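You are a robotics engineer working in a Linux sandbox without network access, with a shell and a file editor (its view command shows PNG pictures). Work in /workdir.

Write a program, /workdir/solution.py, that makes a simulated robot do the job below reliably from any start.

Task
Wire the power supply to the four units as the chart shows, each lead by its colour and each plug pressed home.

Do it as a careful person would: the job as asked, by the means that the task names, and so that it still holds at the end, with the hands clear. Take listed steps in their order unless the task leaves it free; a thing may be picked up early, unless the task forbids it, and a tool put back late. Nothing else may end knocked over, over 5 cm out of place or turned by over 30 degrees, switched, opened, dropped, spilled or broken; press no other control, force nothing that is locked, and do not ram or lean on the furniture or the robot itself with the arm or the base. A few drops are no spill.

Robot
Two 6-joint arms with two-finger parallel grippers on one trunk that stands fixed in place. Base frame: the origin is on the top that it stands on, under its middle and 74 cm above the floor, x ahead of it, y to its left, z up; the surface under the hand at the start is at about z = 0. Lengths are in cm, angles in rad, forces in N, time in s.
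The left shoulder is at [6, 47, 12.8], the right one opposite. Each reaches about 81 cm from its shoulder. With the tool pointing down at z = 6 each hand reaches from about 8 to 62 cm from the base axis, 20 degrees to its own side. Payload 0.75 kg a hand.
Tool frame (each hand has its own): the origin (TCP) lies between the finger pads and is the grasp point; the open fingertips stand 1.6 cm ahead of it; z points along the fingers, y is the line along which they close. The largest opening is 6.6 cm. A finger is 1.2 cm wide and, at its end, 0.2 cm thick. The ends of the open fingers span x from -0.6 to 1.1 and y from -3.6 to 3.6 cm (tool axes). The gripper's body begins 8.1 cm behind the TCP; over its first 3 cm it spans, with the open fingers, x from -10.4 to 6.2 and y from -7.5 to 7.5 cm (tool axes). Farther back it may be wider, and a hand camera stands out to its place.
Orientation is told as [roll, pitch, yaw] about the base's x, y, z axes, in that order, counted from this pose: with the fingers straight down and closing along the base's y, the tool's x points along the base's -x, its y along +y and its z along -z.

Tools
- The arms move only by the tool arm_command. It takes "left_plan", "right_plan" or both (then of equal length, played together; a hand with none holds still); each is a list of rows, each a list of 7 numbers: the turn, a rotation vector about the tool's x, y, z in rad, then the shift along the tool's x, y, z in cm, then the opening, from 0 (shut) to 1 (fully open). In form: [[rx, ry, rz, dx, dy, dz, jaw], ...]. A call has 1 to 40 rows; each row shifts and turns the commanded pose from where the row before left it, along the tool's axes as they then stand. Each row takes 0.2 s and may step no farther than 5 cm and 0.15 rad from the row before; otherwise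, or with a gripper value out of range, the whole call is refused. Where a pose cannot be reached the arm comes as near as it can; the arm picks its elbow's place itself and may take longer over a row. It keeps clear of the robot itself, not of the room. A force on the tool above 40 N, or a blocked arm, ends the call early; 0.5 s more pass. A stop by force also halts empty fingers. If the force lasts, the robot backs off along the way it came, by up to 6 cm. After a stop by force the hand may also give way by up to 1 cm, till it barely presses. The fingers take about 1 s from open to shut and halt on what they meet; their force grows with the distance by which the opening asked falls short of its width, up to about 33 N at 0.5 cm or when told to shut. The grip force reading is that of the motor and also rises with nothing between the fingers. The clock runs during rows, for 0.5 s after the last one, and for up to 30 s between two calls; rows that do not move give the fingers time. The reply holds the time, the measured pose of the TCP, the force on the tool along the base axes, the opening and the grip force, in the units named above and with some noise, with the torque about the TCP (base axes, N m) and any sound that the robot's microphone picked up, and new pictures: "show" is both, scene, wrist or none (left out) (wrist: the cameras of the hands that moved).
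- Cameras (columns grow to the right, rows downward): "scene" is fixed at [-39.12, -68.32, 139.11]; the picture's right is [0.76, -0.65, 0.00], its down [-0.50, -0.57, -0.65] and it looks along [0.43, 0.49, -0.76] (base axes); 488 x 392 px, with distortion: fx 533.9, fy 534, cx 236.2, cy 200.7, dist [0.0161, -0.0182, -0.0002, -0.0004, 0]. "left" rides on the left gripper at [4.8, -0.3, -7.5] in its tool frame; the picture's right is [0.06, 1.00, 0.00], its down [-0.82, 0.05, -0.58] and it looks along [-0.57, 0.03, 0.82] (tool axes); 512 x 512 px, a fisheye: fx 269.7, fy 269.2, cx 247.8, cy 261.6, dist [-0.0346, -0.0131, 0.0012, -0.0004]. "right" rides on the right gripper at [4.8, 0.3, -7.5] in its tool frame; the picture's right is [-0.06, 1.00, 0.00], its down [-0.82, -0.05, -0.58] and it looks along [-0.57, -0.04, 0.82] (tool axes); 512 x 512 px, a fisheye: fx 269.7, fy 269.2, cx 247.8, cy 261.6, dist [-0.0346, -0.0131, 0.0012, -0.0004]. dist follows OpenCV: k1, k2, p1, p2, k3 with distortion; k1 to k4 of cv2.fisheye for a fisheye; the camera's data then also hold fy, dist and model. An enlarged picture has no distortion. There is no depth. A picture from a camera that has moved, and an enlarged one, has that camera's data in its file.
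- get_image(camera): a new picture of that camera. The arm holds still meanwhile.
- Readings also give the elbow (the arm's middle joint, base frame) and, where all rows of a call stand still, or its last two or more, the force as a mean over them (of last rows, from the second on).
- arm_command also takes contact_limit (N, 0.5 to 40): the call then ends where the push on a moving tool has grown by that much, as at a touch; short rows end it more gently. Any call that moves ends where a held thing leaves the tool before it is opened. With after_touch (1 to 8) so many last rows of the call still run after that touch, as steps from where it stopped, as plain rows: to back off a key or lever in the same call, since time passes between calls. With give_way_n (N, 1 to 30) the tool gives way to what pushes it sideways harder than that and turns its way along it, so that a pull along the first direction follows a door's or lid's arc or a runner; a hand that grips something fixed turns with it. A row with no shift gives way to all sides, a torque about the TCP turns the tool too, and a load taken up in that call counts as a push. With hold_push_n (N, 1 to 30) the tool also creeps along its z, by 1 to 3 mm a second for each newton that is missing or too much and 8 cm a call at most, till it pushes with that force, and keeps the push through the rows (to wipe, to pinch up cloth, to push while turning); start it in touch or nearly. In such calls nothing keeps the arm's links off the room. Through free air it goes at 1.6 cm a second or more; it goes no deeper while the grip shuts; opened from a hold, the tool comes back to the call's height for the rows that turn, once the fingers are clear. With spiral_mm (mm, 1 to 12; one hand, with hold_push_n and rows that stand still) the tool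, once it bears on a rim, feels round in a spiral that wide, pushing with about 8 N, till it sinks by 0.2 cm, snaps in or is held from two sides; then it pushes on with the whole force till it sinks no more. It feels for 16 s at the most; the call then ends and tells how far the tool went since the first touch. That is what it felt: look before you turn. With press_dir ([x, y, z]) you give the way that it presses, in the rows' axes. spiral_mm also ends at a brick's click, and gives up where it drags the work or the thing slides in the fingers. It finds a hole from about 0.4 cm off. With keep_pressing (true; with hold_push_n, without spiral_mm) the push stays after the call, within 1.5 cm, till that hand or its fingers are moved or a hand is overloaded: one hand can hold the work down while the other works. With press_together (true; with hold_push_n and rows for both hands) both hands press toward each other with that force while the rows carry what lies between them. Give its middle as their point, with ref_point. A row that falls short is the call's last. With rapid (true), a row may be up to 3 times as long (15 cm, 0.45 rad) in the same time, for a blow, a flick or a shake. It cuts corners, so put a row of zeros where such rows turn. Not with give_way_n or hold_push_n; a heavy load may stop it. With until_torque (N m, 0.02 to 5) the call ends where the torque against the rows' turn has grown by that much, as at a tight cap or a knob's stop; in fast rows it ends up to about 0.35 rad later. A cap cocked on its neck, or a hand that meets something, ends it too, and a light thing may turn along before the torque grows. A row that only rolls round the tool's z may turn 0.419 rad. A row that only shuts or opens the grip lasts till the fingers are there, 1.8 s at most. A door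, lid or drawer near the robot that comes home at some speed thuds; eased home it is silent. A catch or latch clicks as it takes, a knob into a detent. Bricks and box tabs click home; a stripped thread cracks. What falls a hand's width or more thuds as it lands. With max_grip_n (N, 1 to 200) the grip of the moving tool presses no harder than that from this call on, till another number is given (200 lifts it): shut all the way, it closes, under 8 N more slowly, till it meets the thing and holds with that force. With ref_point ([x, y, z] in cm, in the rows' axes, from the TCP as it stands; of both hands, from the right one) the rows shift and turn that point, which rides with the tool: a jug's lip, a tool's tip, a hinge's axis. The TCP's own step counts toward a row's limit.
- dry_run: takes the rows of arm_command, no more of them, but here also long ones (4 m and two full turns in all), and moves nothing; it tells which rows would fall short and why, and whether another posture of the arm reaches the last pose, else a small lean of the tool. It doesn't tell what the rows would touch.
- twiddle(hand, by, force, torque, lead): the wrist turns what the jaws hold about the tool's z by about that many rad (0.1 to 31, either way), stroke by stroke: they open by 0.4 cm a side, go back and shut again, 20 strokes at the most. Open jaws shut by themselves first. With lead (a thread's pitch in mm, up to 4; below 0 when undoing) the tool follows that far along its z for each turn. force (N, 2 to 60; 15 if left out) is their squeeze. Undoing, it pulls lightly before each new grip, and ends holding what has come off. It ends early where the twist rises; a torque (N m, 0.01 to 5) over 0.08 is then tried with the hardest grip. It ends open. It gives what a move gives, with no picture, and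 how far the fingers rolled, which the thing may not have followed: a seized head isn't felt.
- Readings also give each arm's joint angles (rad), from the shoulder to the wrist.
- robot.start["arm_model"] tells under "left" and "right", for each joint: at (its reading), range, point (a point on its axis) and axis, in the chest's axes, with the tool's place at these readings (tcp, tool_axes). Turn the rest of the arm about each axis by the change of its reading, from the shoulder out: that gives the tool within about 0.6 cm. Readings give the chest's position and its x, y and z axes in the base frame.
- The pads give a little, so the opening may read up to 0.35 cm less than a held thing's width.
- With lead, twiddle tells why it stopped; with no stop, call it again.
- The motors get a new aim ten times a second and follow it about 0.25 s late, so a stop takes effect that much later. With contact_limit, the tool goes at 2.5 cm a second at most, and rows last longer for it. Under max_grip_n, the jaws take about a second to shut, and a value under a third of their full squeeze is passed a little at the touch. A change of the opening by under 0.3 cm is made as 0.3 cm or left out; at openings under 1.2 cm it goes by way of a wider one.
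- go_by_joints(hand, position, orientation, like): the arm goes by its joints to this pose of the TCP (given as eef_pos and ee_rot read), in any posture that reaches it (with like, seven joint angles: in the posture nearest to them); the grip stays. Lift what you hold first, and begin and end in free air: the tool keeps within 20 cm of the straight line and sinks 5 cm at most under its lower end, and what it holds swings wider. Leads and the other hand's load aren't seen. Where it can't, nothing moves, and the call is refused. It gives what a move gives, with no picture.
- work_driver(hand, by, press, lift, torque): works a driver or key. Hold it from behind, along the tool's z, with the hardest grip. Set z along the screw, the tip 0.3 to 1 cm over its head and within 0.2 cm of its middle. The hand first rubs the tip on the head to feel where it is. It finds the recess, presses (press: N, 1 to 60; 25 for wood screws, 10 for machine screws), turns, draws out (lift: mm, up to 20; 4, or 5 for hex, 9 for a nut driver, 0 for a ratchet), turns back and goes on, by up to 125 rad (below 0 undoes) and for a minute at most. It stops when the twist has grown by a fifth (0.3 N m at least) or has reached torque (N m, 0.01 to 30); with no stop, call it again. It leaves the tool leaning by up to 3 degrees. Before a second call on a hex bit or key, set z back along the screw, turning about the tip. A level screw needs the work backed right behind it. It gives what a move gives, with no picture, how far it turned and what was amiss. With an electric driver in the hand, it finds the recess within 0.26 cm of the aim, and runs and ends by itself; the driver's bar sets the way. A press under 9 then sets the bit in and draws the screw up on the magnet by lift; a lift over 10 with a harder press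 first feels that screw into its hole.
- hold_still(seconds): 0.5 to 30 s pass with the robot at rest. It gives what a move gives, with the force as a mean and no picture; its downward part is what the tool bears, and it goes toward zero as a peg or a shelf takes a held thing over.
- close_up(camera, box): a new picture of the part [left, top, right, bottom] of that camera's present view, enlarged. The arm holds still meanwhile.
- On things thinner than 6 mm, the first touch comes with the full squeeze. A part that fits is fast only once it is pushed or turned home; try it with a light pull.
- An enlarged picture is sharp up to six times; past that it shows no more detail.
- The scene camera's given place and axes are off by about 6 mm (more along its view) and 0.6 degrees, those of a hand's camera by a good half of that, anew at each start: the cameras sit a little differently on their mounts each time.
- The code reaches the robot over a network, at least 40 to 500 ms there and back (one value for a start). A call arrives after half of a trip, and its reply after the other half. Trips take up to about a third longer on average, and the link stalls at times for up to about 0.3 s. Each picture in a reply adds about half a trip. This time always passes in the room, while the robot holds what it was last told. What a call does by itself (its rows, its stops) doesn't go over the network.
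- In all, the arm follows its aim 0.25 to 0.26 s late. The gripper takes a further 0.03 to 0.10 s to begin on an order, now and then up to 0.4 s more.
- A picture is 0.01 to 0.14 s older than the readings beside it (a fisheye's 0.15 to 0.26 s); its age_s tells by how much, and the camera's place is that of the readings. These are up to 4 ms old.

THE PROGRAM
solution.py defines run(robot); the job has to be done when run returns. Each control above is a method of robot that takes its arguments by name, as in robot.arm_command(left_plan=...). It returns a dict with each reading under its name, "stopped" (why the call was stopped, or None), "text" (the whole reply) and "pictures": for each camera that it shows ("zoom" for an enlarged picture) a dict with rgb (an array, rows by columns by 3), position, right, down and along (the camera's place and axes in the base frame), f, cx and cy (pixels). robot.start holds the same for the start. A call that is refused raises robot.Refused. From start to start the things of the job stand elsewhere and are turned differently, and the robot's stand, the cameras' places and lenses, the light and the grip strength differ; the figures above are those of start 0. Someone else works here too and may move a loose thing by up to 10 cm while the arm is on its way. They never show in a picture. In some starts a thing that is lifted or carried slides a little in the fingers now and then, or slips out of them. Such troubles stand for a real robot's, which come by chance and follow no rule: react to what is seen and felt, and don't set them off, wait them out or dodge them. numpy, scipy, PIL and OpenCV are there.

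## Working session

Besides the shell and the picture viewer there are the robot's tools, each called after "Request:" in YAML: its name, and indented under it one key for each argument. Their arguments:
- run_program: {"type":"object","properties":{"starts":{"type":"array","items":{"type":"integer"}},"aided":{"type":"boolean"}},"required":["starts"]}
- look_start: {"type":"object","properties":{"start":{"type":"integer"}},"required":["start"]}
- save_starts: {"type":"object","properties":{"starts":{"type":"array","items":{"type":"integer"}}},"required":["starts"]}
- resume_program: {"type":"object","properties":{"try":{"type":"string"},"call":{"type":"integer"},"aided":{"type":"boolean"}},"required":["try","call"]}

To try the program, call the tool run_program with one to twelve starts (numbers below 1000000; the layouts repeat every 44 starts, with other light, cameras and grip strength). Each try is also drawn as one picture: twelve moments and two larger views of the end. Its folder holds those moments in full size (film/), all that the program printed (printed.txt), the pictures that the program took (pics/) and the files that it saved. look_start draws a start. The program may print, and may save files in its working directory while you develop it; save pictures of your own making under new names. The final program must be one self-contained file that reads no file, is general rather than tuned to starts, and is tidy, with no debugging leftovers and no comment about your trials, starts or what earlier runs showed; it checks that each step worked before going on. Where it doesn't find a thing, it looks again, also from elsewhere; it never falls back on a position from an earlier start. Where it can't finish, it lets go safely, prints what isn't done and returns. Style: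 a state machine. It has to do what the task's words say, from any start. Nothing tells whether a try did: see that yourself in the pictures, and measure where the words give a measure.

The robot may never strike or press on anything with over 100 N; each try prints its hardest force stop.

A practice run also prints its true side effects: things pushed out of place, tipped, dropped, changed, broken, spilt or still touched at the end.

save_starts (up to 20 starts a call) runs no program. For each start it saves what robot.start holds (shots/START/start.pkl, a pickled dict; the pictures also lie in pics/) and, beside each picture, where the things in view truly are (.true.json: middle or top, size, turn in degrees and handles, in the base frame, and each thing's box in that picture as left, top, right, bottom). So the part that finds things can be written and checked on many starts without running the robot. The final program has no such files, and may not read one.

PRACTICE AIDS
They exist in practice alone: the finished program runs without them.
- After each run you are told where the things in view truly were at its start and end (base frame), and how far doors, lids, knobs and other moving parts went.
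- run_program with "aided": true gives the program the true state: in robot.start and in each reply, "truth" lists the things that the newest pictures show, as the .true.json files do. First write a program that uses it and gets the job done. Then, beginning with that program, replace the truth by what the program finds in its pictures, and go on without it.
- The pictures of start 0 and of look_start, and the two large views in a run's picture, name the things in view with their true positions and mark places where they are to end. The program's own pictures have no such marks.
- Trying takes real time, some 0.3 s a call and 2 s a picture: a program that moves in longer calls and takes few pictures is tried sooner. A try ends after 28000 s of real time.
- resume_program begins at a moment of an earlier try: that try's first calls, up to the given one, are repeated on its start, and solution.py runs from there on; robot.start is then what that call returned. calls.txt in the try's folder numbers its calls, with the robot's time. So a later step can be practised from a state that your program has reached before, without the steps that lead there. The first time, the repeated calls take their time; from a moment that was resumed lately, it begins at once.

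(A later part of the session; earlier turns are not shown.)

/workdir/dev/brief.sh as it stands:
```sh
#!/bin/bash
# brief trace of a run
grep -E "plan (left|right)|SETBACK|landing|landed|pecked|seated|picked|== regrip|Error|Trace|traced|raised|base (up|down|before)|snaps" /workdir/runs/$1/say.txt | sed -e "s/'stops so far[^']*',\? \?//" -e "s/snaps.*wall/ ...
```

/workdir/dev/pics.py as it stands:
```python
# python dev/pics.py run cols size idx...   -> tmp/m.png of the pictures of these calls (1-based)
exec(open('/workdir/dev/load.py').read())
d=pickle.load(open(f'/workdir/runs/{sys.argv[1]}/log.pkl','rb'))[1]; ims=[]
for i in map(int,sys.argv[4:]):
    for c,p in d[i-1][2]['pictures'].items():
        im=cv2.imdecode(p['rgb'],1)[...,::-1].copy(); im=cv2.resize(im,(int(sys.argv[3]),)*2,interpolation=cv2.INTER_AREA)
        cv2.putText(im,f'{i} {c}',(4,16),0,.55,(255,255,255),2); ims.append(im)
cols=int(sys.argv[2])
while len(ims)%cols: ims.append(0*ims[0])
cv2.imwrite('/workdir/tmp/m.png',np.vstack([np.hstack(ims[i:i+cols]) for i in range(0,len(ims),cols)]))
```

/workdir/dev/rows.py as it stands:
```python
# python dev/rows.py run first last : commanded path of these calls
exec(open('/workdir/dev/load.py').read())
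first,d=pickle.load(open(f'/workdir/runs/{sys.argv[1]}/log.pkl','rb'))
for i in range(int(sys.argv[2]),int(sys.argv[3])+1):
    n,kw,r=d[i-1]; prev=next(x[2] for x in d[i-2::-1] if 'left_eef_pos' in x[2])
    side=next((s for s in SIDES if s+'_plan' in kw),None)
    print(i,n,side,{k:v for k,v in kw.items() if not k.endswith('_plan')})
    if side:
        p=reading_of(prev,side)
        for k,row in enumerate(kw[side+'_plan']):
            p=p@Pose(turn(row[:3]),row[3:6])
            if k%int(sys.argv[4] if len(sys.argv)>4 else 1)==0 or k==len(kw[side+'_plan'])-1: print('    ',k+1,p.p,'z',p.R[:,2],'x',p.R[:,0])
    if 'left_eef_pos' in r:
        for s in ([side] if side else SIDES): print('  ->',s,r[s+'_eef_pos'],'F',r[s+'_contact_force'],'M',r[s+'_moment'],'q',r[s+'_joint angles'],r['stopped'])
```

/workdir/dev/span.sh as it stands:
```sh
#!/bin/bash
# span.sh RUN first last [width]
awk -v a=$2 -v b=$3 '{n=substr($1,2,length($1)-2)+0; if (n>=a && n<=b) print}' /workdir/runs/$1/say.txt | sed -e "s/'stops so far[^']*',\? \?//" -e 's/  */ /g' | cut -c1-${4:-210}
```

```bash
cd /workdir && for s in 0 3 4 6 8 10 13 16; do echo "== $s"; grep -E "plan (left|right)|  loose|too close" runs/022_start$s/say.txt | awk '/plan (left|right)/{buf=$0; next} /too close/{print buf; buf=""; next} {buf=buf "\n" $0}' | sed -e 's/  */ /g' | cut -c1-185; done
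```

```text
== 0
[144] plan left 44 cost 3.1 yellow [21.23 5.49 2.79] C 
[146] loose [20.29 5.25 2.05] ax[ 0.63 -0.01 -0.77] s0.92 inhand [ 1.46 -1.27 7.75] F 2.8 TRUE [22.0, 3.9, 1.2] y-81 t64 [28.6, 3.8, 6.0] y-71 t0
[153] plan left 52 cost 5.2 yellow [22.24 3.78 1.7 ] C 
[155] loose [21.57 3.51 2.17] ax[-0.17 0.77 -0.62] s0.96 inhand [ 0.45 -0.3 6.83] F -1.2 TRUE [22.0, 3.9, 1.2] y-81 t64 [28.6, 3.8, 6.0] y-71 t0
[157] loose [21.8 3.88 1.55] ax[-0.57 0.77 -0.3 ] s0.95 inhand [0.08 0.36 4.14] F -4.1 TRUE [22.0, 3.9, 1.2] y-81 t64 [28.6, 3.8, 6.0] y-71 t0
[159] loose [22.26 3.65 1.42] ax[-0.32 0.78 -0.53] s0.97 inhand [-0.25 -0.48 4.16] F 0.0 TRUE [22.0, 3.9, 1.2] y-82 t64 [28.6, 3.8, 6.0] y-71 t0
[161] loose [22.83 4.21 0.64] ax[-0.59 0.77 -0.24] s0.95 inhand [-0.27 0.75 2.81] F -4.2 TRUE [21.9, 4.2, 1.2] y-92 t65 [28.6, 3.8, 6.0] y-71 t0
[583] plan left 44 cost 2.6 blue [37.27 38.37 0.82] B 
[585] loose [37.22 38.3 0.99] ax[-0.12 0.9 -0.42] s0.97 inhand [0.16 0.11 7.86] F -1.9 TRUE [36.8, 38.3, 1.1] y-4 t65 [28.5, 23.6, 6.0] y120 t0
[587] loose [37.22 38.37 1.05] ax[-0.12 0.89 -0.44] s0.97 inhand [ 0.33 -0.33 4.66] F 4.2 TRUE [36.8, 38.3, 1.1] y-4 t65 [28.5, 23.6, 6.0] y120 t0
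[592] loose [36.27 40.25 0.64] ax[-0.23 0.96 -0.18] s0.97 inhand [ 1.86 -0.75 2.35] F 4.0 TRUE [35.8, 40.3, 0.9] y7 t80 [28.5, 23.6, 6.0] y120 t0
[599] plan left 44 cost 2.6 blue [35.96 40.73 1.08] B 
[601] loose [35.95 40.82 0.77] ax[-0.15 0.94 -0.29] s0.97 inhand [0.13 0.19 8.43] F -1.0 TRUE [35.5, 40.8, 1.0] y-2 t72 [28.5, 23.6, 6.0] y120 t0
[603] loose [35.87 40.8 0.88] ax[-0.16 0.95 -0.26] s0.97 inhand [ 0.31 -0.51 4.6 ] F 4.2 TRUE [35.5, 40.7, 1.0] y-1 t74 [28.5, 23.6, 6.0] y120 t0
[608] loose [34.33 42.56 1.13] ax[-0.14 0.96 0.25] s0.96 inhand [ 2.04 -1.35 2.38] F 12.7 TRUE [33.9, 42.6, 0.9] y29 t107 [28.5, 23.6, 6.0] y120 t0
== 3
[268] plan left -105 cost 6.9 yellow [44.41 8.24 5.31] [19.04 17.69 0.64] 
[270] loose [44.54 8.49 3.45] ax[ 0.24 0.91 -0.34] s0.87 inhand [-0.49 -0.25 9.51] F 4.6 TRUE [31.7, 4.9, 6.0] y14 t0 [44.4, 8.2, 5.3] y166 t90
[534] plan left 64 cost 7.9 red [36.52 21.37 2.71] A 
[536] loose [37.23 21.17 3.88] ax[ 0.18 0.19 -0.96] s0.96 inhand [ 0.55 -0.03 6.64] F 4.2 TRUE [32.1, 11.5, 6.0] y-70 t1 [36.5, 21.3, 2.6] y-67 t51
[543] plan left 64 cost 8.8 red [36.48 21.43 2.7 ] A 
[545] loose [37.15 21.19 3.68] ax[ 0.41 0.16 -0.9 ] s0.96 inhand [ 0.64 -0.13 6.91] F 4.3 TRUE [32.1, 11.5, 6.0] y-70 t1 [36.5, 21.3, 2.6] y-67 t51
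[552] plan left 64 cost 8.9 red [36.48 21.44 2.68] A 
[554] loose [37.05 21.22 3.51] ax[ 0.45 0.15 -0.88] s0.97 inhand [ 0.57 -0.03 7.17] F 5.2 TRUE [32.1, 11.5, 6.0] y-70 t1 [36.5, 21.3, 2.6] y-67 t51
== 4
[289] plan left 44 cost 3.3 blue [27.8 34.55 1.22] B 
[291] loose [27.83 34.59 1.08] ax[-0.7 0.54 -0.46] s0.97 inhand [ 0.01 -0.01 8.36] F -1.1 TRUE [27.6, 34.9, 1.1] y37 t65 [29.1, 21.2, 6.0] y124 t0
[293] loose [27.82 34.59 1.03] ax[-0.72 0.55 -0.42] s0.97 inhand [ 0.54 -0.07 4.73] F 4.3 TRUE [27.6, 34.9, 1.1] y37 t65 [29.1, 21.2, 6.0] y124 t0
[298] loose [26.41 35.23 0.64] ax[-0.81 0.55 -0.18] s0.96 inhand [ 1.38 -0.31 2.15] F 4.7 TRUE [26.1, 35.6, 0.9] y46 t81 [29.1, 21.2, 6.0] y124 t0
[300] loose [25.42 35.64 0.64] ax[-0.79 0.61 -0.07] s0.96 inhand [ 0.66 -0.22 2.86] F 1.0 TRUE [25.2, 35.9, 0.7] y47 t87 [29.1, 21.2, 6.0] y124 t0
[307] plan left 44 cost 3.7 blue [25.29 35.47 1.1 ] B 
[309] loose [25.26 35.55 0.74] ax[-0.79 0.54 -0.28] s0.97 inhand [0.07 0.14 9.11] F 3.2 TRUE [25.1, 35.8, 1.0] y45 t75 [29.1, 21.2, 6.0] y124 t0
[311] loose [25.31 35.49 0.84] ax[-0.79 0.55 -0.27] s0.97 inhand [ 0.32 -0.13 4.05] F 5.2 TRUE [25.1, 35.8, 1.0] y45 t75 [29.1, 21.2, 6.0] y124 t0
[316] loose [23.53 36.03 0.64] ax[-0.81 0.59 -0.01] s0.97 inhand [ 1.62 -0.57 2.24] F 4.5 TRUE [23.2, 36.4, 0.6] y54 t90 [29.1, 21.2, 6.0] y124 t0
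[323] plan left 44 cost 3.9 blue [24.04 34.94 1.06] B 
[325] loose [24.06 34.98 0.69] ax[-0.84 0.48 -0.25] s0.97 inhand [ 0.07 -0.01 8.82] F 3.7 TRUE [23.8, 35.3, 0.9] y50 t78 [29.1, 21.2, 6.0] y124 t0
[327] loose [24.05 35.01 0.64] ax[-0.85 0.48 -0.23] s0.97 inhand [0.32 0.07 4.37] F 1.4 TRUE [23.8, 35.3, 0.9] y50 t78 [29.1, 21.2, 6.0] y124 t0
[332] loose [22.39 35.39 0.64] ax[-0.84 0.54 -0.01] s0.97 inhand [ 1.45 -0.56 2.11] F 4.8 TRUE [22.1, 35.7, 0.6] y57 t90 [29.1, 21.2, 6.0] y124 t0
[339] plan left 44 cost 4.0 blue [23.18 34.62 0.93] B 
[341] loose [23.12 34.61 0.78] ax[-0.87 0.42 -0.25] s0.97 inhand [0.34 0.04 8.57] F 3.8 TRUE [22.9, 34.9, 0.9] y54 t78 [29.1, 21.2, 6.0] y124 t0
[343] loose [23.15 34.63 0.9 ] ax[-0.87 0.42 -0.26] s0.97 inhand [ 0.05 -0.25 3.99] F -2.4 TRUE [22.9, 34.9, 0.9] y54 t78 [29.1, 21.2, 6.0] y124 t0
[348] loose [21.74 34.89 0.64] ax[-0.87 0.49 -0.03] s0.97 inhand [ 1.27 -0.32 2.33] F 2.7 TRUE [21.4, 35.2, 0.7] y59 t89 [29.1, 21.2, 6.0] y124 t0
[350] loose [22.26 34.36 0.64] ax[-0.83 0.56 -0.05] s0.97 inhand [-0.6 -0.06 1.63] F 2.3 TRUE [22.0, 34.7, 0.7] y55 t90 [29.1, 21.2, 6.0] y124 t0
== 6
[569] plan left 44 cost 2.9 blue [30.32 46.02 1.1 ] B 
[571] loose [30.35 46.2 1.13] ax[-0.42 0.8 -0.44] s0.97 inhand [0.26 0.23 7.73] F -2.2 TRUE [28.4, 30.1, 6.0] y-64 t0 [30.2, 46.2, 1.1] y-156 t65
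[573] loose [30.33 46.16 1.16] ax[-0.42 0.79 -0.44] s0.97 inhand [ 0.65 -0.12 4.72] F 5.0 TRUE [28.4, 30.1, 6.0] y-64 t0 [30.2, 46.2, 1.1] y-156 t65
[578] loose [28.48 47.72 0.64] ax[-0.51 0.86 -0.08] s0.97 inhand [ 2.07 -0.99 2.5 ] F 5.5 TRUE [28.4, 30.1, 6.0] y-64 t0 [28.4, 47.8, 0.7] y-152 t86
== 8
[590] plan left 52 cost 2.7 red [12.77 15.73 3.41] A 
[592] loose [14.94 13.4 1.61] ax[ 0.05 0.87 -0.49] s0.97 inhand [-3.3 1.54 7.97] F 0.2 TRUE [21.9, 9.6, 6.0] y59 t0 [14.9, 13.3, 1.1] y24 t65
[882] plan left 44 cost 8.1 yellow [31. 8.69 5.21] C 
[884] loose [30.63 7.89 5.52] ax[ 0.86 -0.08 0.5 ] s0.91 inhand [0.43 0.93 7.92] F 4.5 TRUE [29.7, 7.8, 6.9] y-89 t158 [22.7, 3.1, 6.0] y47 t1
[891] plan left 105 cost 31.4 yellow [29.73 10.44 5.49] [ 8.71 17.42 0.64] 
[893] loose [29.66 10.38 5.24] ax[0.3 0.92 0.24] s0.94 inhand [-0.02 0. 8.22] F 4.9 TRUE [29.6, 10.2, 5.6] y-117 t107 [22.7, 3.1, 6.0] y47 t1
[895] loose [29.66 10.37 5.24] ax[0.29 0.94 0.17] s0.91 inhand [-0.2 -0.17 3. ] F -0.9 TRUE [29.6, 10.2, 5.6] y-117 t107 [22.7, 3.1, 6.0] y47 t1
[900] loose [29.14 9.64 3.96] ax[ 0.16 0.98 -0.12] s0.86 inhand [-0.62 0.13 2.77] F -1.6 TRUE [29.6, 10.2, 5.6] y-117 t107 [22.7, 3.1, 6.0] y47 t1
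== 10
[240] plan left 44 cost 3.0 yellow [14.51 11.65 1.11] C 
[242] loose [14.52 11.52 1.26] ax[-0.43 0.81 -0.4 ] s0.97 inhand [-0.05 -0.42 7.96] F -2.3 TRUE [29.6, 4.0, 6.0] y-68 t0 [14.5, 11.4, 1.1] y39 t69
[244] loose [14.54 11.55 1.18] ax[-0.43 0.82 -0.39] s0.97 inhand [0.23 0.13 4.79] F 4.8 TRUE [29.6, 4.0, 6.0] y-68 t0 [14.5, 11.4, 1.1] y39 t69
[249] loose [14.46 11.92 0.64] ax[-0.46 0.87 -0.2 ] s0.97 inhand [0.28 0.07 1.76] F 3.1 TRUE [29.6, 4.0, 6.0] y-68 t0 [14.4, 11.8, 0.9] y36 t79
[251] loose [14.53 11.62 0.64] ax[-0.53 0.84 -0.13] s0.96 inhand [-0.29 0. 2.12] F 1.2 TRUE [29.6, 4.0, 6.0] y-68 t0 [14.6, 11.5, 0.7] y37 t87
[255] loose [14.62 11.56 0.64] ax[-0.58 0.81 0.07] s0.97 inhand [0. 0.12 1.34] F 1.6 TRUE [29.6, 4.0, 6.0] y-68 t0 [14.6, 11.5, 0.7] y35 t90
[829] plan right 52 cost 9.2 green [38.03 -0.87 1.37] BRUSH 
[831] loose [38.15 -1.03 1.36] ax[ 0.77 -0.4 -0.5 ] s0.97 inhand [0.92 0.35 8.87] F 3.1 TRUE [39.1, 3.9, 6.0] y-153 t1 [38.0, -1.2, 1.2] y-74 t62
[833] loose [38.27 -0.68 1.09] ax[ 0.73 -0.51 -0.45] s0.96 inhand [-0.02 0.14 4.86] F 3.9 TRUE [39.1, 3.9, 6.0] y-153 t1 [38.0, -1.2, 1.2] y-74 t62
[838] loose [39.21 0.31 0.07] ax[ 0.61 -0.77 -0.21] s0.93 inhand [-0.16 0.03 3.46] F 5.7 TRUE [39.0, 3.9, 6.0] y-153 t1 [38.0, -1.2, 1.2] y-74 t62
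== 13
[278] plan right 52 cost 3.9 green [ 42. -16.6 1.23] BRUSH 
[280] loose [ 41.94 -16.65 1.06] ax[-0.68 -0.55 -0.49] s0.97 inhand [ 0.25 -0.13 8.68] F 4.3 TRUE [42.8, -2.9, 6.0] y76 t0 [42.1, -16.2, 1.1] y145 t67
[282] loose [ 42.02 -16.59 0.64] ax[-0.77 -0.6 -0.21] s0.97 inhand [-0.25 -0.07 3.54] F -1.2 TRUE [42.8, -2.9, 6.0] y76 t0 [42.1, -16.2, 1.1] y145 t67
[287] loose [ 42.19 -16.45 0.64] ax[-0.77 -0.64 -0.09] s0.93 inhand [ 0.01 -0.15 1.14] F 3.5 TRUE [42.8, -2.9, 6.0] y76 t0 [42.3, -16.1, 0.9] y141 t80
[342] plan right 52 cost 4.1 green [ 42.07 -16.54 1.1 ] BRUSH 
[344] loose [ 42.02 -16.56 0.69] ax[-0.74 -0.6 -0.32] s0.97 inhand [-0.41 0.03 7.89] F -2.0 TRUE [42.8, -2.9, 6.0] y76 t0 [42.2, -16.1, 1.0] y145 t71
[346] loose [ 42.01 -16.57 0.64] ax[-0.74 -0.6 -0.29] s0.97 inhand [ 0.4 -0.03 3.51] F 0.3 TRUE [42.8, -2.9, 6.0] y76 t0 [42.2, -16.1, 1.0] y145 t71
[351] loose [ 40.69 -17.21 0.64] ax[-0.79 -0.62 -0.03] s0.96 inhand [1.41 0.44 1.95] F 3.8 TRUE [42.8, -2.9, 6.0] y76 t0 [40.8, -16.9, 0.8] y135 t84
== 16
[395] plan right 58 cost 8.0 green [26.59 -0.46 1.29] BRUSH 
[397] loose [26.24 -0.31 1.58] ax[-0.01 -0.83 -0.56] s0.95 inhand [ 0.15 -0.1 7.92] F 0.6 TRUE [26.7, -0.2, 1.3] y150 t61 [42.6, 0.6, 6.0] y-158 t0
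[399] loose [26.6 -0.33 1.36] ax[ 0.04 -0.83 -0.55] s0.96 inhand [-0.63 -0.89 4.09] F -5.6 TRUE [26.7, -0.2, 1.3] y150 t61 [42.6, 0.6, 6.0] y-158 t0
[401] loose [26.79 -0.32 1.27] ax[ 0.09 -0.82 -0.57] s0.96 inhand [0.03 0.01 3. ] F -5.2 TRUE [26.7, -0.2, 1.3] y150 t61 [42.6, 0.6, 6.0] y-158 t0
[405] loose [26.73 -0.27 1.26] ax[ 0.03 -0.83 -0.56] s0.96 inhand [0.18 0.15 1.71] F -5.2 TRUE [26.7, -0.2, 1.3] y150 t61 [42.6, 0.6, 6.0] y-158 t0
[408] loose [26.82 -0.22 1.23] ax[ 0.25 -0.73 -0.63] s0.95 inhand [0.38 0.64 1.57] F 1.2 TRUE [26.7, -0.2, 1.3] y150 t61 [42.6, 0.6, 6.0] y-158 t0
[415] plan right 58 cost 7.9 green [26.57 -0.45 1.32] BRUSH 
[417] loose [26.2 -0.3 1.63] ax[ 0.01 -0.83 -0.56] s0.96 inhand [-0.04 -0.23 8.08] F 1.7 TRUE [26.7, -0.2, 1.3] y150 t61 [42.6, 0.6, 6.0] y-158 t0
[419] loose [26.65 -0.33 1.34] ax[-0.02 -0.85 -0.53] s0.96 inhand [-0.44 -0.86 4.11] F -5.4 TRUE [26.7, -0.2, 1.3] y150 t61 [42.6, 0.6, 6.0] y-158 t0
[421] loose [26.89 -0.29 1.26] ax[ 0.21 -0.77 -0.6 ] s0.97 inhand [-0.31 0.01 2.68] F -6.6 TRUE [26.7, -0.2, 1.3] y150 t61 [42.6, 0.6, 6.0] y-158 t0
```

```bash
cd /workdir && dev/brief.sh 022_start7 200 | sed -e 's/  */ /g' | head -90
```

```text
[40] traced 3333333333333333332221000333 under 3 foot -1.0
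[44] plan right -105 cost 5.4 red [35.65 -1.04 0.48] [19.97 -1.25 0.64] 
[56] picked 1.16 [-0.18 -0.17 1.11] ax[-0.94 -0. -0.35] s0.97
[67] plan left 58 cost 6.6 yellow [12.25 33.65 0.66] HEATER 
[68] !! SETBACK pick the left arm was stopped ["left hand out of reach, approached as far as the arm can: row 15 (row 15: the arm would meet the robot's body; short by 0.9 cm and 0.0 rad)"]
[77] plan left 58 cost 6.4 yellow [12.27 33.7 0.62] HEATER 
[78] !! SETBACK pick the left arm was stopped ["left hand out of reach, approached as far as the arm can: row 11 (row 11: the arm would meet the robot's body; short by 0.5 cm and 0.105 rad)"]
[87] plan left 52 cost 6.4 yellow [12.26 33.75 0.65] HEATER 
[88] !! SETBACK pick the left arm was stopped ["left hand out of reach, approached as far as the arm can: row 17 (row 17: the arm would meet the robot's body; short by 1.8 cm and 0.0 rad)"]
[96] plan left 52 cost 4.4 blue [32.16 53.9 1.08] PUMP 
[107] picked 1.16 [0. 0. 1.24] ax[ 0.8 -0.01 0.6 ] s0.97
[111] landing [32.82 44.63 0.64] ax[0.5 0.87 0. ] s0.00
[112] landed [([29.4, 20.1, 2.3], -89.0, 0)] TRUE [24.9, 29.9, 9.6] y114 t7 [32.9, 36.4, 1.8] y157 t44
[123] pecked 0.26
[136] seated PUMP [24.41 29.99 5.9 ] ax[-0.12 -0.06 -0.99] s0.93 gap -0.03 dist 16 TRUE [25.0, 29.9, 6.0] y113 t1 [32.2, 35.4, 1.8] y151 t44
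[140] plan left 52 cost 4.1 blue [31.36 35.56 1.4 ] B 
[151] picked 1.16 [0.22 0.13 0.97] ax[0.78 0.08 0.62] s0.97
[163] pecked 0.26
[179] seated B [34. 23.61 5.92] ax[-0.05 -0.03 -1. ] s0.97 gap -0.02 dist 16 TRUE [25.0, 29.9, 6.0] y113 t1 [34.6, 23.5, 6.0] y61 t1
[183] plan left -90 cost 4.9 yellow [14.05 29.94 0.74] [ 5.37 19.08 0.64] 
[197] picked 1.16 [-0.19 -0.06 0.99] ax[-1. 0.01 -0.04] s0.97
[207] plan left 52 cost 6.3 yellow [ 5.52 19.26 1.09] HEATER 
[224] picked 1.16 [-0. 0.21 1.13] ax[0.79 0. 0.62] s0.97
[229] landing [10.16 18.62 0.64] ax[-0.87 0.5 0. ] s0.00
[230] landed [([29.4, 20.1, 2.3], -89.0, 0)] TRUE [15.7, 11.1, 1.1] y-109 t65 [25.2, 10.6, 8.9] y-59 t2
[242] pecked 0.30
[254] seated HEATER [24.92 10.02 5.92] ax[ 0.01 0.01 -1. ] s0.95 gap -0.02 dist 16 TRUE [15.7, 11.0, 1.1] y-110 t70 [25.4, 10.0, 6.0] y-58 t3
[258] plan left 52 cost 5.6 yellow [15.11 10.93 1.02] C 
[273] !! SETBACK pick the yellow plug lies too close to something []
[280] plan left 58 cost 5.8 yellow [15.66 10.86 1.13] C 
[295] !! SETBACK pick the yellow plug lies too close to something []
[309] traced 3333333333111112233333333333 under 0 foot -17.7
[313] plan right 90 cost 4.9 green [25.84 -9. 0.53] [10.33 -8.77 0.64] 
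[324] picked 1.16 [ 0.27 -0.09 1.16] ax[ 0.99 -0.01 0.11] s0.92
[334] plan left 52 cost 6.7 green [10.91 -8.53 1.69] BRUSH 
[349] picked 1.16 [ 0.02 -0.06 1.38] ax[0.8 0. 0.6] s0.96
[353] landing [ 8.52 17.46 0.64] ax[-0.94 -0.34 0. ] s0.00
[354] landed [([29.4, 20.1, 2.3], -89.0, 0)] TRUE [25.0, 23.1, 9.3] y10 t5 [12.8, 16.0, 1.1] y96 t65
[367] pecked 0.13
[378] pecked 0.46
[392] seated BRUSH [24.52 23.31 6.35] ax[ 0.01 0.03 -1. ] s0.96 gap 0.41 dist 24 TRUE [25.2, 23.3, 6.0] y11 t0 [12.9, 16.0, 1.1] y90 t70
[392] == regrip green t=520 wall=1709
[395] seated BRUSH [24.56 23.24 6.34] ax[-0.04 0.01 -1. ] s0.97 gap 0.40 dist 19 TRUE [25.2, 23.3, 6.0] y11 t0 [12.9, 16.0, 1.1] y90 t70
[398] seated BRUSH [24.56 23.26 6.02] ax[-0.02 0. -1. ] s0.97 gap 0.08 dist 15 TRUE [25.2, 23.3, 6.0] y11 t0 [12.9, 16.0, 1.1] y90 t70
[403] seated BRUSH [24.62 23.28 5.99] ax[-0.03 0.01 -1. ] s0.97 gap 0.05 dist 11 TRUE [25.2, 23.3, 6.0] y11 t0 [12.9, 16.0, 1.1] y90 t70
[420] seated BRUSH [24.55 23.2 5.99] ax[-0.05 0.04 -1. ] s0.97 gap 0.05 dist 18 TRUE [25.1, 23.3, 6.0] y11 t1 [12.9, 16.0, 1.1] y89 t70
[424] plan left 64 cost 5.1 green [12.3 15.96 1.07] D 
[435] picked 1.16 [ 0.14 -0.06 1.02] ax[0.89 0. 0.45] s0.95
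[446] pecked 0.25
[459] seated D [34.26 10.53 6.36] ax[-0.04 -0.02 -1. ] s0.97 gap 0.41 dist 24 TRUE [25.1, 23.3, 6.0] y11 t1 [34.9, 10.4, 6.0] y173 t2
[459] == regrip green t=588 wall=2020
[462] seated D [34.24 10.48 6.27] ax[-0.01 -0.01 -1. ] s0.97 gap 0.33 dist 20 TRUE [25.1, 23.3, 6.0] y11 t1 [34.9, 10.4, 6.0] y173 t2
[465] seated D [34.32 10.56 5.86] ax[-0.06 -0.04 -1. ] s0.97 gap -0.08 dist 16 TRUE [25.1, 23.3, 6.0] y11 t1 [34.9, 10.4, 6.0] y173 t2
[470] seated D [34.34 10.56 5.94] ax[-0.07 -0.05 -1. ] s0.97 gap -0.00 dist 12 TRUE [25.1, 23.3, 6.0] y11 t1 [34.9, 10.4, 6.0] y173 t2
[486] seated D [34.31 10.36 5.79] ax[-0.06 0.06 -1. ] s0.95 gap -0.15 dist 18 TRUE [25.1, 23.3, 6.0] y12 t0 [35.0, 10.2, 6.0] y174 t4
[490] plan right 90 cost 5.0 red [21.52 -1.43 0.71] [15.79 -7.2 0.64] 
[502] picked 1.16 [0.17 0.02 1.12] ax[ 1. 0.01 -0. ] s0.93
[512] plan left 58 cost 13.2 red [29.9 3.36 0.26] LAMP 
[527] picked 1.16 [0.2 0.1 1.6] ax[ 0.85 -0.01 0.52] s0.97
[527] !! SETBACK carry the left arm has no free way []
[566] plan right 52 cost 18.4 red [14.75 -7.09 0.61] LAMP 
[589] picked 1.16 [-0.14 -0.21 1.56] ax[0.8 0. 0.6] s0.96
[590] !! SETBACK carry the right arm was stopped ['heard: thud', 'stopped in row 6 (right hand): the held thing left the tool; the commanded pose is now the measured one']
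[598] plan right 90 cost 5.4 red [16.78 -7.01 0.7 ] [ 8.06 -14.78 0.64] 
[609] picked 1.16 [ 0.21 -0.05 1.12] ax[0.99 0. 0.1 ] s0.96
[619] plan left 52 cost 10.4 red [ 8.2 -14.53 0.31] LAMP 
[634] picked 1.16 [-0.04 0.38 0.86] ax[0.75 0.01 0.66] s0.97
[639] landing [ 8.74 22.49 0.64] ax[-0.94 0.34 0. ] s0.00
[640] landed [([29.4, 20.1, 2.3], -89.0, 0)] TRUE [24.7, 17.2, 8.9] y-66 t2 [10.5, 22.3, 1.4] y41 t57
[653] pecked 0.46
[665] seated LAMP [24.88 16.68 5.88] ax[-0.05 -0.01 -1. ] s0.91 gap -0.06 dist 16 TRUE [25.4, 16.7, 6.0] y-66 t2 [10.6, 22.1, 1.1] y43 t65
[666] !! SETBACK find_plugs the left arm was stopped ['stopped in row 5 (left hand): the force on the tool passed its limit at 40 N (the readings are from after the stop); the commanded pose is now th
[668] !! SETBACK find_plugs the left arm was stopped ['stopped in row 6 (left hand): the force on the tool passed its limit at 40 N (the readings are from after the stop); the commanded pose is now th
[670] !! SETBACK find_plugs the left arm was stopped ['stopped in row 5 (left hand): the force on the tool passed its limit at 40 N (the readings are from after the stop); the commanded pose is now th
[672] !! SETBACK find_plugs the left arm was stopped ['stopped in row 5 (left hand): the force on the tool passed its limit at 40 N (the readings are from after the stop); the commanded pose is now th
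[674] !! SETBACK find_plugs the left arm was stopped ['stopped in row 5 (left hand): the force on the tool passed its limit at 40 N (the readings are from after the stop); the commanded pose is now th
[676] !! SETBACK find_plugs the left arm was stopped ['stopped in row 5 (left hand): the force on the tool passed its limit at 40 N (the readings are from after the stop); the commanded pose is now th
[678] !! SETBACK find_plugs the left arm was stopped ['stopped in row 5 (left hand): the force on the tool passed its limit at 40 N (the readings are from after the stop); the commanded pose is now th
[680] !! SETBACK find_plugs the left arm was stopped ['stopped in row 5 (left hand): the force on the tool passed its limit at 40 N (the readings are from after the stop); the commanded pose is now th
[682] !! SETBACK find_plugs the left arm was stopped ['stopped in row 5 (left hand): the force on the tool passed its limit at 40 N (the readings are from after the stop); the commanded pose is now th
[684] !! SETBACK find_plugs the left arm was stopped ['stopped in row 6 (left hand): the force on the tool passed its limit at 40 N (the readings are from after the stop); the commanded pose is now th
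[698] plan left 44 cost 1.8 red [15.49 25.37 6.5 ] A 
[700] !! SETBACK pick the red plug is not where it was ['heard: pop', ]
[710] traced 3333333333333333333333333333 under 0 foot 1.1
[710] plan left -90 cost 11.3 red [12.11 22.33 1.36] [35.02 8.81 0.64] overhang 11.3 
[718] !! SETBACK relay the left arm has no free way []
[720] !! SETBACK relay the left arm has no free way []
[722] !! SETBACK relay the left arm has no free way []
[730] plan left 58 cost 6.3 red [ 8.17 17.37 1.72] A 
[741] picked 1.16 [-0.01 -0.02 1.45] ax[ 0.89 -0.01 0.45] s0.97
```

View /workdir/runs/022_start7/film.png

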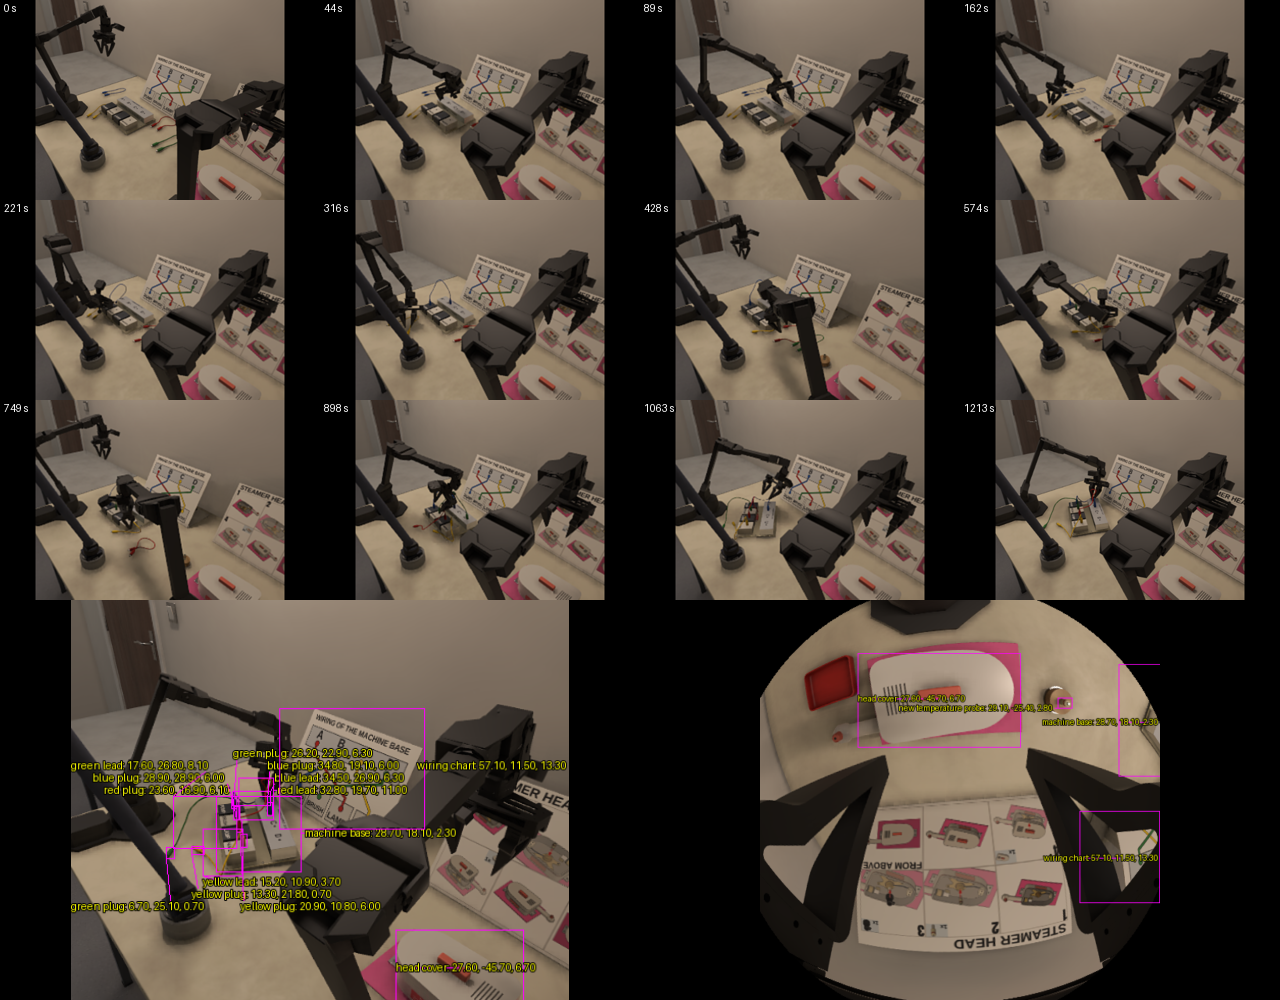

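```bash
cd /workdir && dev/span.sh 022_start7 636 668 230; python dev/rows.py 022_start7 663 668; grep -n "picture\|get_image\|close_up" runs/022_start7/calls.txt | awk -F: '$1>636 && $1<700' | cut -c1-80 | head -20
```

```text
[639] landing [ 8.74 22.49 0.64] ax[-0.94 0.34 0. ] s0.00
[640] landed [([29.4, 20.1, 2.3], -89.0, 0)] TRUE [24.7, 17.2, 8.9] y-66 t2 [10.5, 22.3, 1.4] y41 t57
[640] == insert red t=852 wall=2866
[641] look left marks 11 tool [24.83 17.37 9.44] resid [0.05 0.04 0.05]
[642] held [-0.08 0.05 0.83] ax[ 0.75 -0.01 0.66] s0.97 change 0.37 world [24.17 17.21 8.96] ax[-0. 0.03 -1. ] s0.97 tip [-0.64 0.55 2.04] TRUE [24.7, 17.2, 8.9] y-66 t2 [10.5, 22.3, 1.4] y41 t57
[644] look left marks 11 tool [25.35 16.96 8.88] resid [ 0.1 -0.02 -0.05]
[645] held [-0.09 0.05 0.84] ax[ 0.76 -0.01 0.65] s0.97 change 0.00 world [24.68 16.78 8.39] ax[ 0.01 0.01 -1. ] s0.97 tip [-0.23 0.12 1.55] TRUE [25.3, 16.7, 8.4] y-66 t1 [10.6, 22.2, 1.3] y41 t59
[646] nudge [ 0.17 -0.09 -0.64] tip [-0.01 -0.05 0.99] F [-7.6 8.1 2.2] 1.16
[647] nudge [ 0.01 0.03 -0.44] tip [ 0.12 -0.16 0.75] F [-1.6 1.3 3.6] 1.16
[648] nudge [-0.09 0.12 -0.37] tip [ 0.23 -0.26 0.43] F [ 2. -1.5 3.8] 1.16
[649] nudge [-0.17 0.19 -0.14] tip [ 0.12 -0.05 0.21] F [ 3.5 -2.9 2.9] 1.16
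[650] nudge [-0.09 0.04 -0.01] tip [ 0.03 -0.02 0.13] F [ 3.8 -2.7 2.3] 1.16
[650] bear 13.0 [25.59 16.86 7.32]
[651] nudge [ 0.02 0.14 -0.48] tip [-0.08 0.05 -0.05] F [-1.6 0.4 5.8] 1.2
[652] nudge [ 0.11 0.1 -0.47] tip [-0.09 0.08 -0.38] F [-6.6 3.4 8.6] 1.16
[653] nudge [ 0.09 0.04 -0.32] tip [-0.07 0.04 -0.46] F [-6.1 2. 10.6] 1.16
[653] pecked 0.46
[653] == press red t=861 wall=2939
[653] bear 23.0 [25.59 16.86 7.32]
[654] nudge [ 0.08 0.11 -0.47] tip [-0.09 0.04 -0.82] F [-2.1 0.6 11.7] 1.16
[655] nudge [ 0.09 0.12 -0.47] tip [-0.09 0.05 -0.84] F [-4.5 2.4 19.4] 1.16
[656] nudge [ 0.08 0.06 -0.26] tip [-0.09 0.04 -0.83] F [-5. 3.6 23.4] 1.16
[656] bear 27.4 [25.59 16.86 7.32]
[657] nudge [ 0.08 0.07 -0.29] tip [-0.09 0.04 -0.84] F [-6. 3.3 28.7] 1.16
[658] relax [] [25.51 16.87 6.48] [-1.1 2.7 12.3]
[659] look left marks 4 tool [25.51 16.87 6.48] resid [0.01 0.03 0.03]
[660] held [-0.05 0.04 0.87] ax[ 0.69 -0.01 0.72] s0.97 change 0.23 world [24.83 16.69 5.96] ax[-0.1 -0.02 -0.99] s0.97 tip [-0.22 -0.07 -0.92] TRUE [25.4, 16.7, 6.0] y-66 t2 [10.6, 22.1, 1.1] y43 t65
[660] == release red t=866 wall=2974
[661] relax [] [25.51 16.87 6.48] [ 0.1 2.5 13.4]
[662] grip 2.6 2.56 [25.35 16.73 6.38]
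[663] == inspect red t=870 wall=2996
[664] look left marks 8 tool [29.52 17.61 10.56] resid [0.01 0.07 0.17]
[665] seated LAMP [24.88 16.68 5.88] ax[-0.05 -0.01 -1. ] s0.91 gap -0.06 dist 16 TRUE [25.4, 16.7, 6.0] y-66 t2 [10.6, 22.1, 1.1] y43 t65
[665] == choose_lead red t=870 wall=3002
[665] == find_plugs red t=870 wall=3002
[666] !! SETBACK find_plugs the left arm was stopped ['stopped in row 5 (left hand): the force on the tool passed its limit at 40 N (the readings are from after the stop); the commanded pose is now the measured one']
[666] == recover red t=872 wall=3017
[666] == choose_lead red t=872 wall=3017
[666] == find_plugs red t=872 wall=3017
[668] !! SETBACK find_plugs the left arm was stopped ['stopped in row 6 (left hand): the force on the tool passed its limit at 40 N (the readings are from after the stop); the commanded pose is now the measured one']
[668] == recover red t=875 wall=3037
[668] == choose_lead red t=875 wall=3037
[668] == find_plugs yellow t=875 wall=3037
663 arm_command left {}
     1 [26.27 16.63  6.32] z [-0.72 -0.12 -0.69] x [ 0.68  0.09 -0.73]
     2 [28.03 16.98  7.99] z [-0.72 -0.12 -0.69] x [ 0.68  0.09 -0.73]
     3 [29.78 17.32  9.65] z [-0.72 -0.12 -0.69] x [ 0.68  0.09 -0.73]
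     4 [30.66 17.5  10.48] z [-0.72 -0.12 -0.69] x [ 0.68  0.09 -0.73]
  -> left [29.57, 17.16, 9.67] F [-17.7, 6.1, -3.1] M [-0.22, -0.21, 0.31] q [0.632, 0.52, 0.0, 1.487, 0.545, 1.768, -2.456] None
664 get_image None {'camera': 'left'}
665 close_up None {'camera': 'left', 'box': [193, 133, 295, 235]}
666 arm_command left {}
     1 [28.53 16.71 11.31] z [-0.75 -0.07 -0.66] x [ 0.66  0.08 -0.75]
     2 [28.43 16.51 15.23] z [-0.75 -0.07 -0.66] x [ 0.66  0.08 -0.75]
     3 [26.91 16.19 17.37] z [-0.72 -0.04 -0.69] x [ 0.69  0.04 -0.72]
     4 [23.93 15.93 17.6 ] z [-0.66  0.03 -0.75] x [ 0.75 -0.04 -0.66]
     5 [21.24 16.05 17.77] z [-0.59  0.08 -0.81] x [ 0.79 -0.14 -0.59]
     6 [18.83 16.45 17.89] z [-0.51  0.13 -0.85] x [ 0.82 -0.24 -0.52]
     7 [16.71 17.08 17.96] z [-0.42  0.16 -0.89] x [ 0.82 -0.34 -0.45]
     8 [14.87 17.84 18.01] z [-0.34  0.17 -0.93] x [ 0.81 -0.45 -0.38]
     9 [13.55 18.53 17.32] z [-0.26  0.17 -0.95] x [ 0.78 -0.53 -0.32]
     10 [13.47 18.62 13.34] z [-0.26  0.18 -0.95] x [ 0.78 -0.54 -0.32]
     11 [13.43 18.66 11.35] z [-0.26  0.18 -0.95] x [ 0.78 -0.54 -0.32]
  -> left [27.04, 16.4, 13.88] F [-11.1, 9.2, -4.6] M [0.0, -0.1, 0.0] q [0.707, 0.471, 0.0, 1.428, 0.532, 1.904, -2.36] stopped in row 5 (left hand): the force on the tool passed its limit at 40 N (the readings are from after the stop); the commanded pose is now the measured one
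667 go_by_joints None {'hand': 'left', 'position': [27.04, 16.4, 13.88], 'like': [0.7071895036674398, 0.4717696319416387, 0.0, 1.4274709174463593, 0.533965208238754, 1.9063717004049403, -2.359656527379224], 'orientation': [-0.09400000000000008, -0.8410000000000001, -3.026]}
  -> left [26.95, 16.33, 13.7] F [0.4, -0.6, 3.8] M [-0.05, 0.11, 0.1] q [0.71, 0.476, 0.0, 1.426, 0.531, 1.906, -2.36] None
  -> right [30.0, -44.22, 29.58] F [0.7, 0.0, 1.8] M [0.05, 0.14, 0.02] q [0.138, -0.356, 0.0, 1.707, -0.028, 1.805, 0.18] None
668 arm_command left {}
     1 [26.85 16.22 15.63] z [-0.75  0.02 -0.66] x [ 0.66  0.08 -0.75]
     2 [26.06 16.33 18.  ] z [-0.73  0.03 -0.68] x [ 0.68  0.04 -0.73]
     3 [24.11 16.78 18.05] z [-0.66  0.08 -0.74] x [ 0.74 -0.05 -0.67]
     4 [22.14 17.21 18.12] z [-0.59  0.12 -0.8 ] x [ 0.79 -0.15 -0.6 ]
     5 [20.15 17.61 18.2 ] z [-0.51  0.14 -0.85] x [ 0.81 -0.25 -0.53]
     6 [18.15 18.   18.29] z [-0.42  0.16 -0.89] x [ 0.82 -0.35 -0.45]
     7 [16.12 18.38 18.39] z [-0.32  0.16 -0.93] x [ 0.82 -0.45 -0.36]
     8 [14.51 18.67 17.6 ] z [-0.25  0.16 -0.96] x [ 0.8  -0.52 -0.3 ]
     9 [14.51 18.71 13.73] z [-0.25  0.16 -0.96] x [ 0.8  -0.53 -0.3 ]
     10 [14.51 18.73 11.79] z [-0.25  0.16 -0.96] x [ 0.8  -0.53 -0.3 ]
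  -> left [22.45, 17.14, 14.86] F [-7.4, 9.1, -2.5] M [-0.11, -0.23, 0.05] q [0.848, 0.346, 0.0, 1.538, 0.396, 1.871, -2.463] stopped in row 6 (left hand): the force on the tool passed its limit at 40 N (the readings are from after the stop); the commanded pose is now the measured one
640:640 852.6 s get_image
641:641 852.7 s get_image
642:642 852.9 s close_up
644:644 854.1 s get_image
645:645 854.3 s close_up
659:659 865.9 s get_image
660:660 866.1 s close_up
664:664 869.6 s get_image
665:665 869.8 s close_up
692:692 908.1 s get_image
694:694 911.0 s get_image
696:696 915.6 s get_image
698:698 918.6 s get_image
```

```bash
cd /workdir && python dev/pics.py 022_start7 3 440 641 644 659 664 692 694
```

```text
(no output)
```

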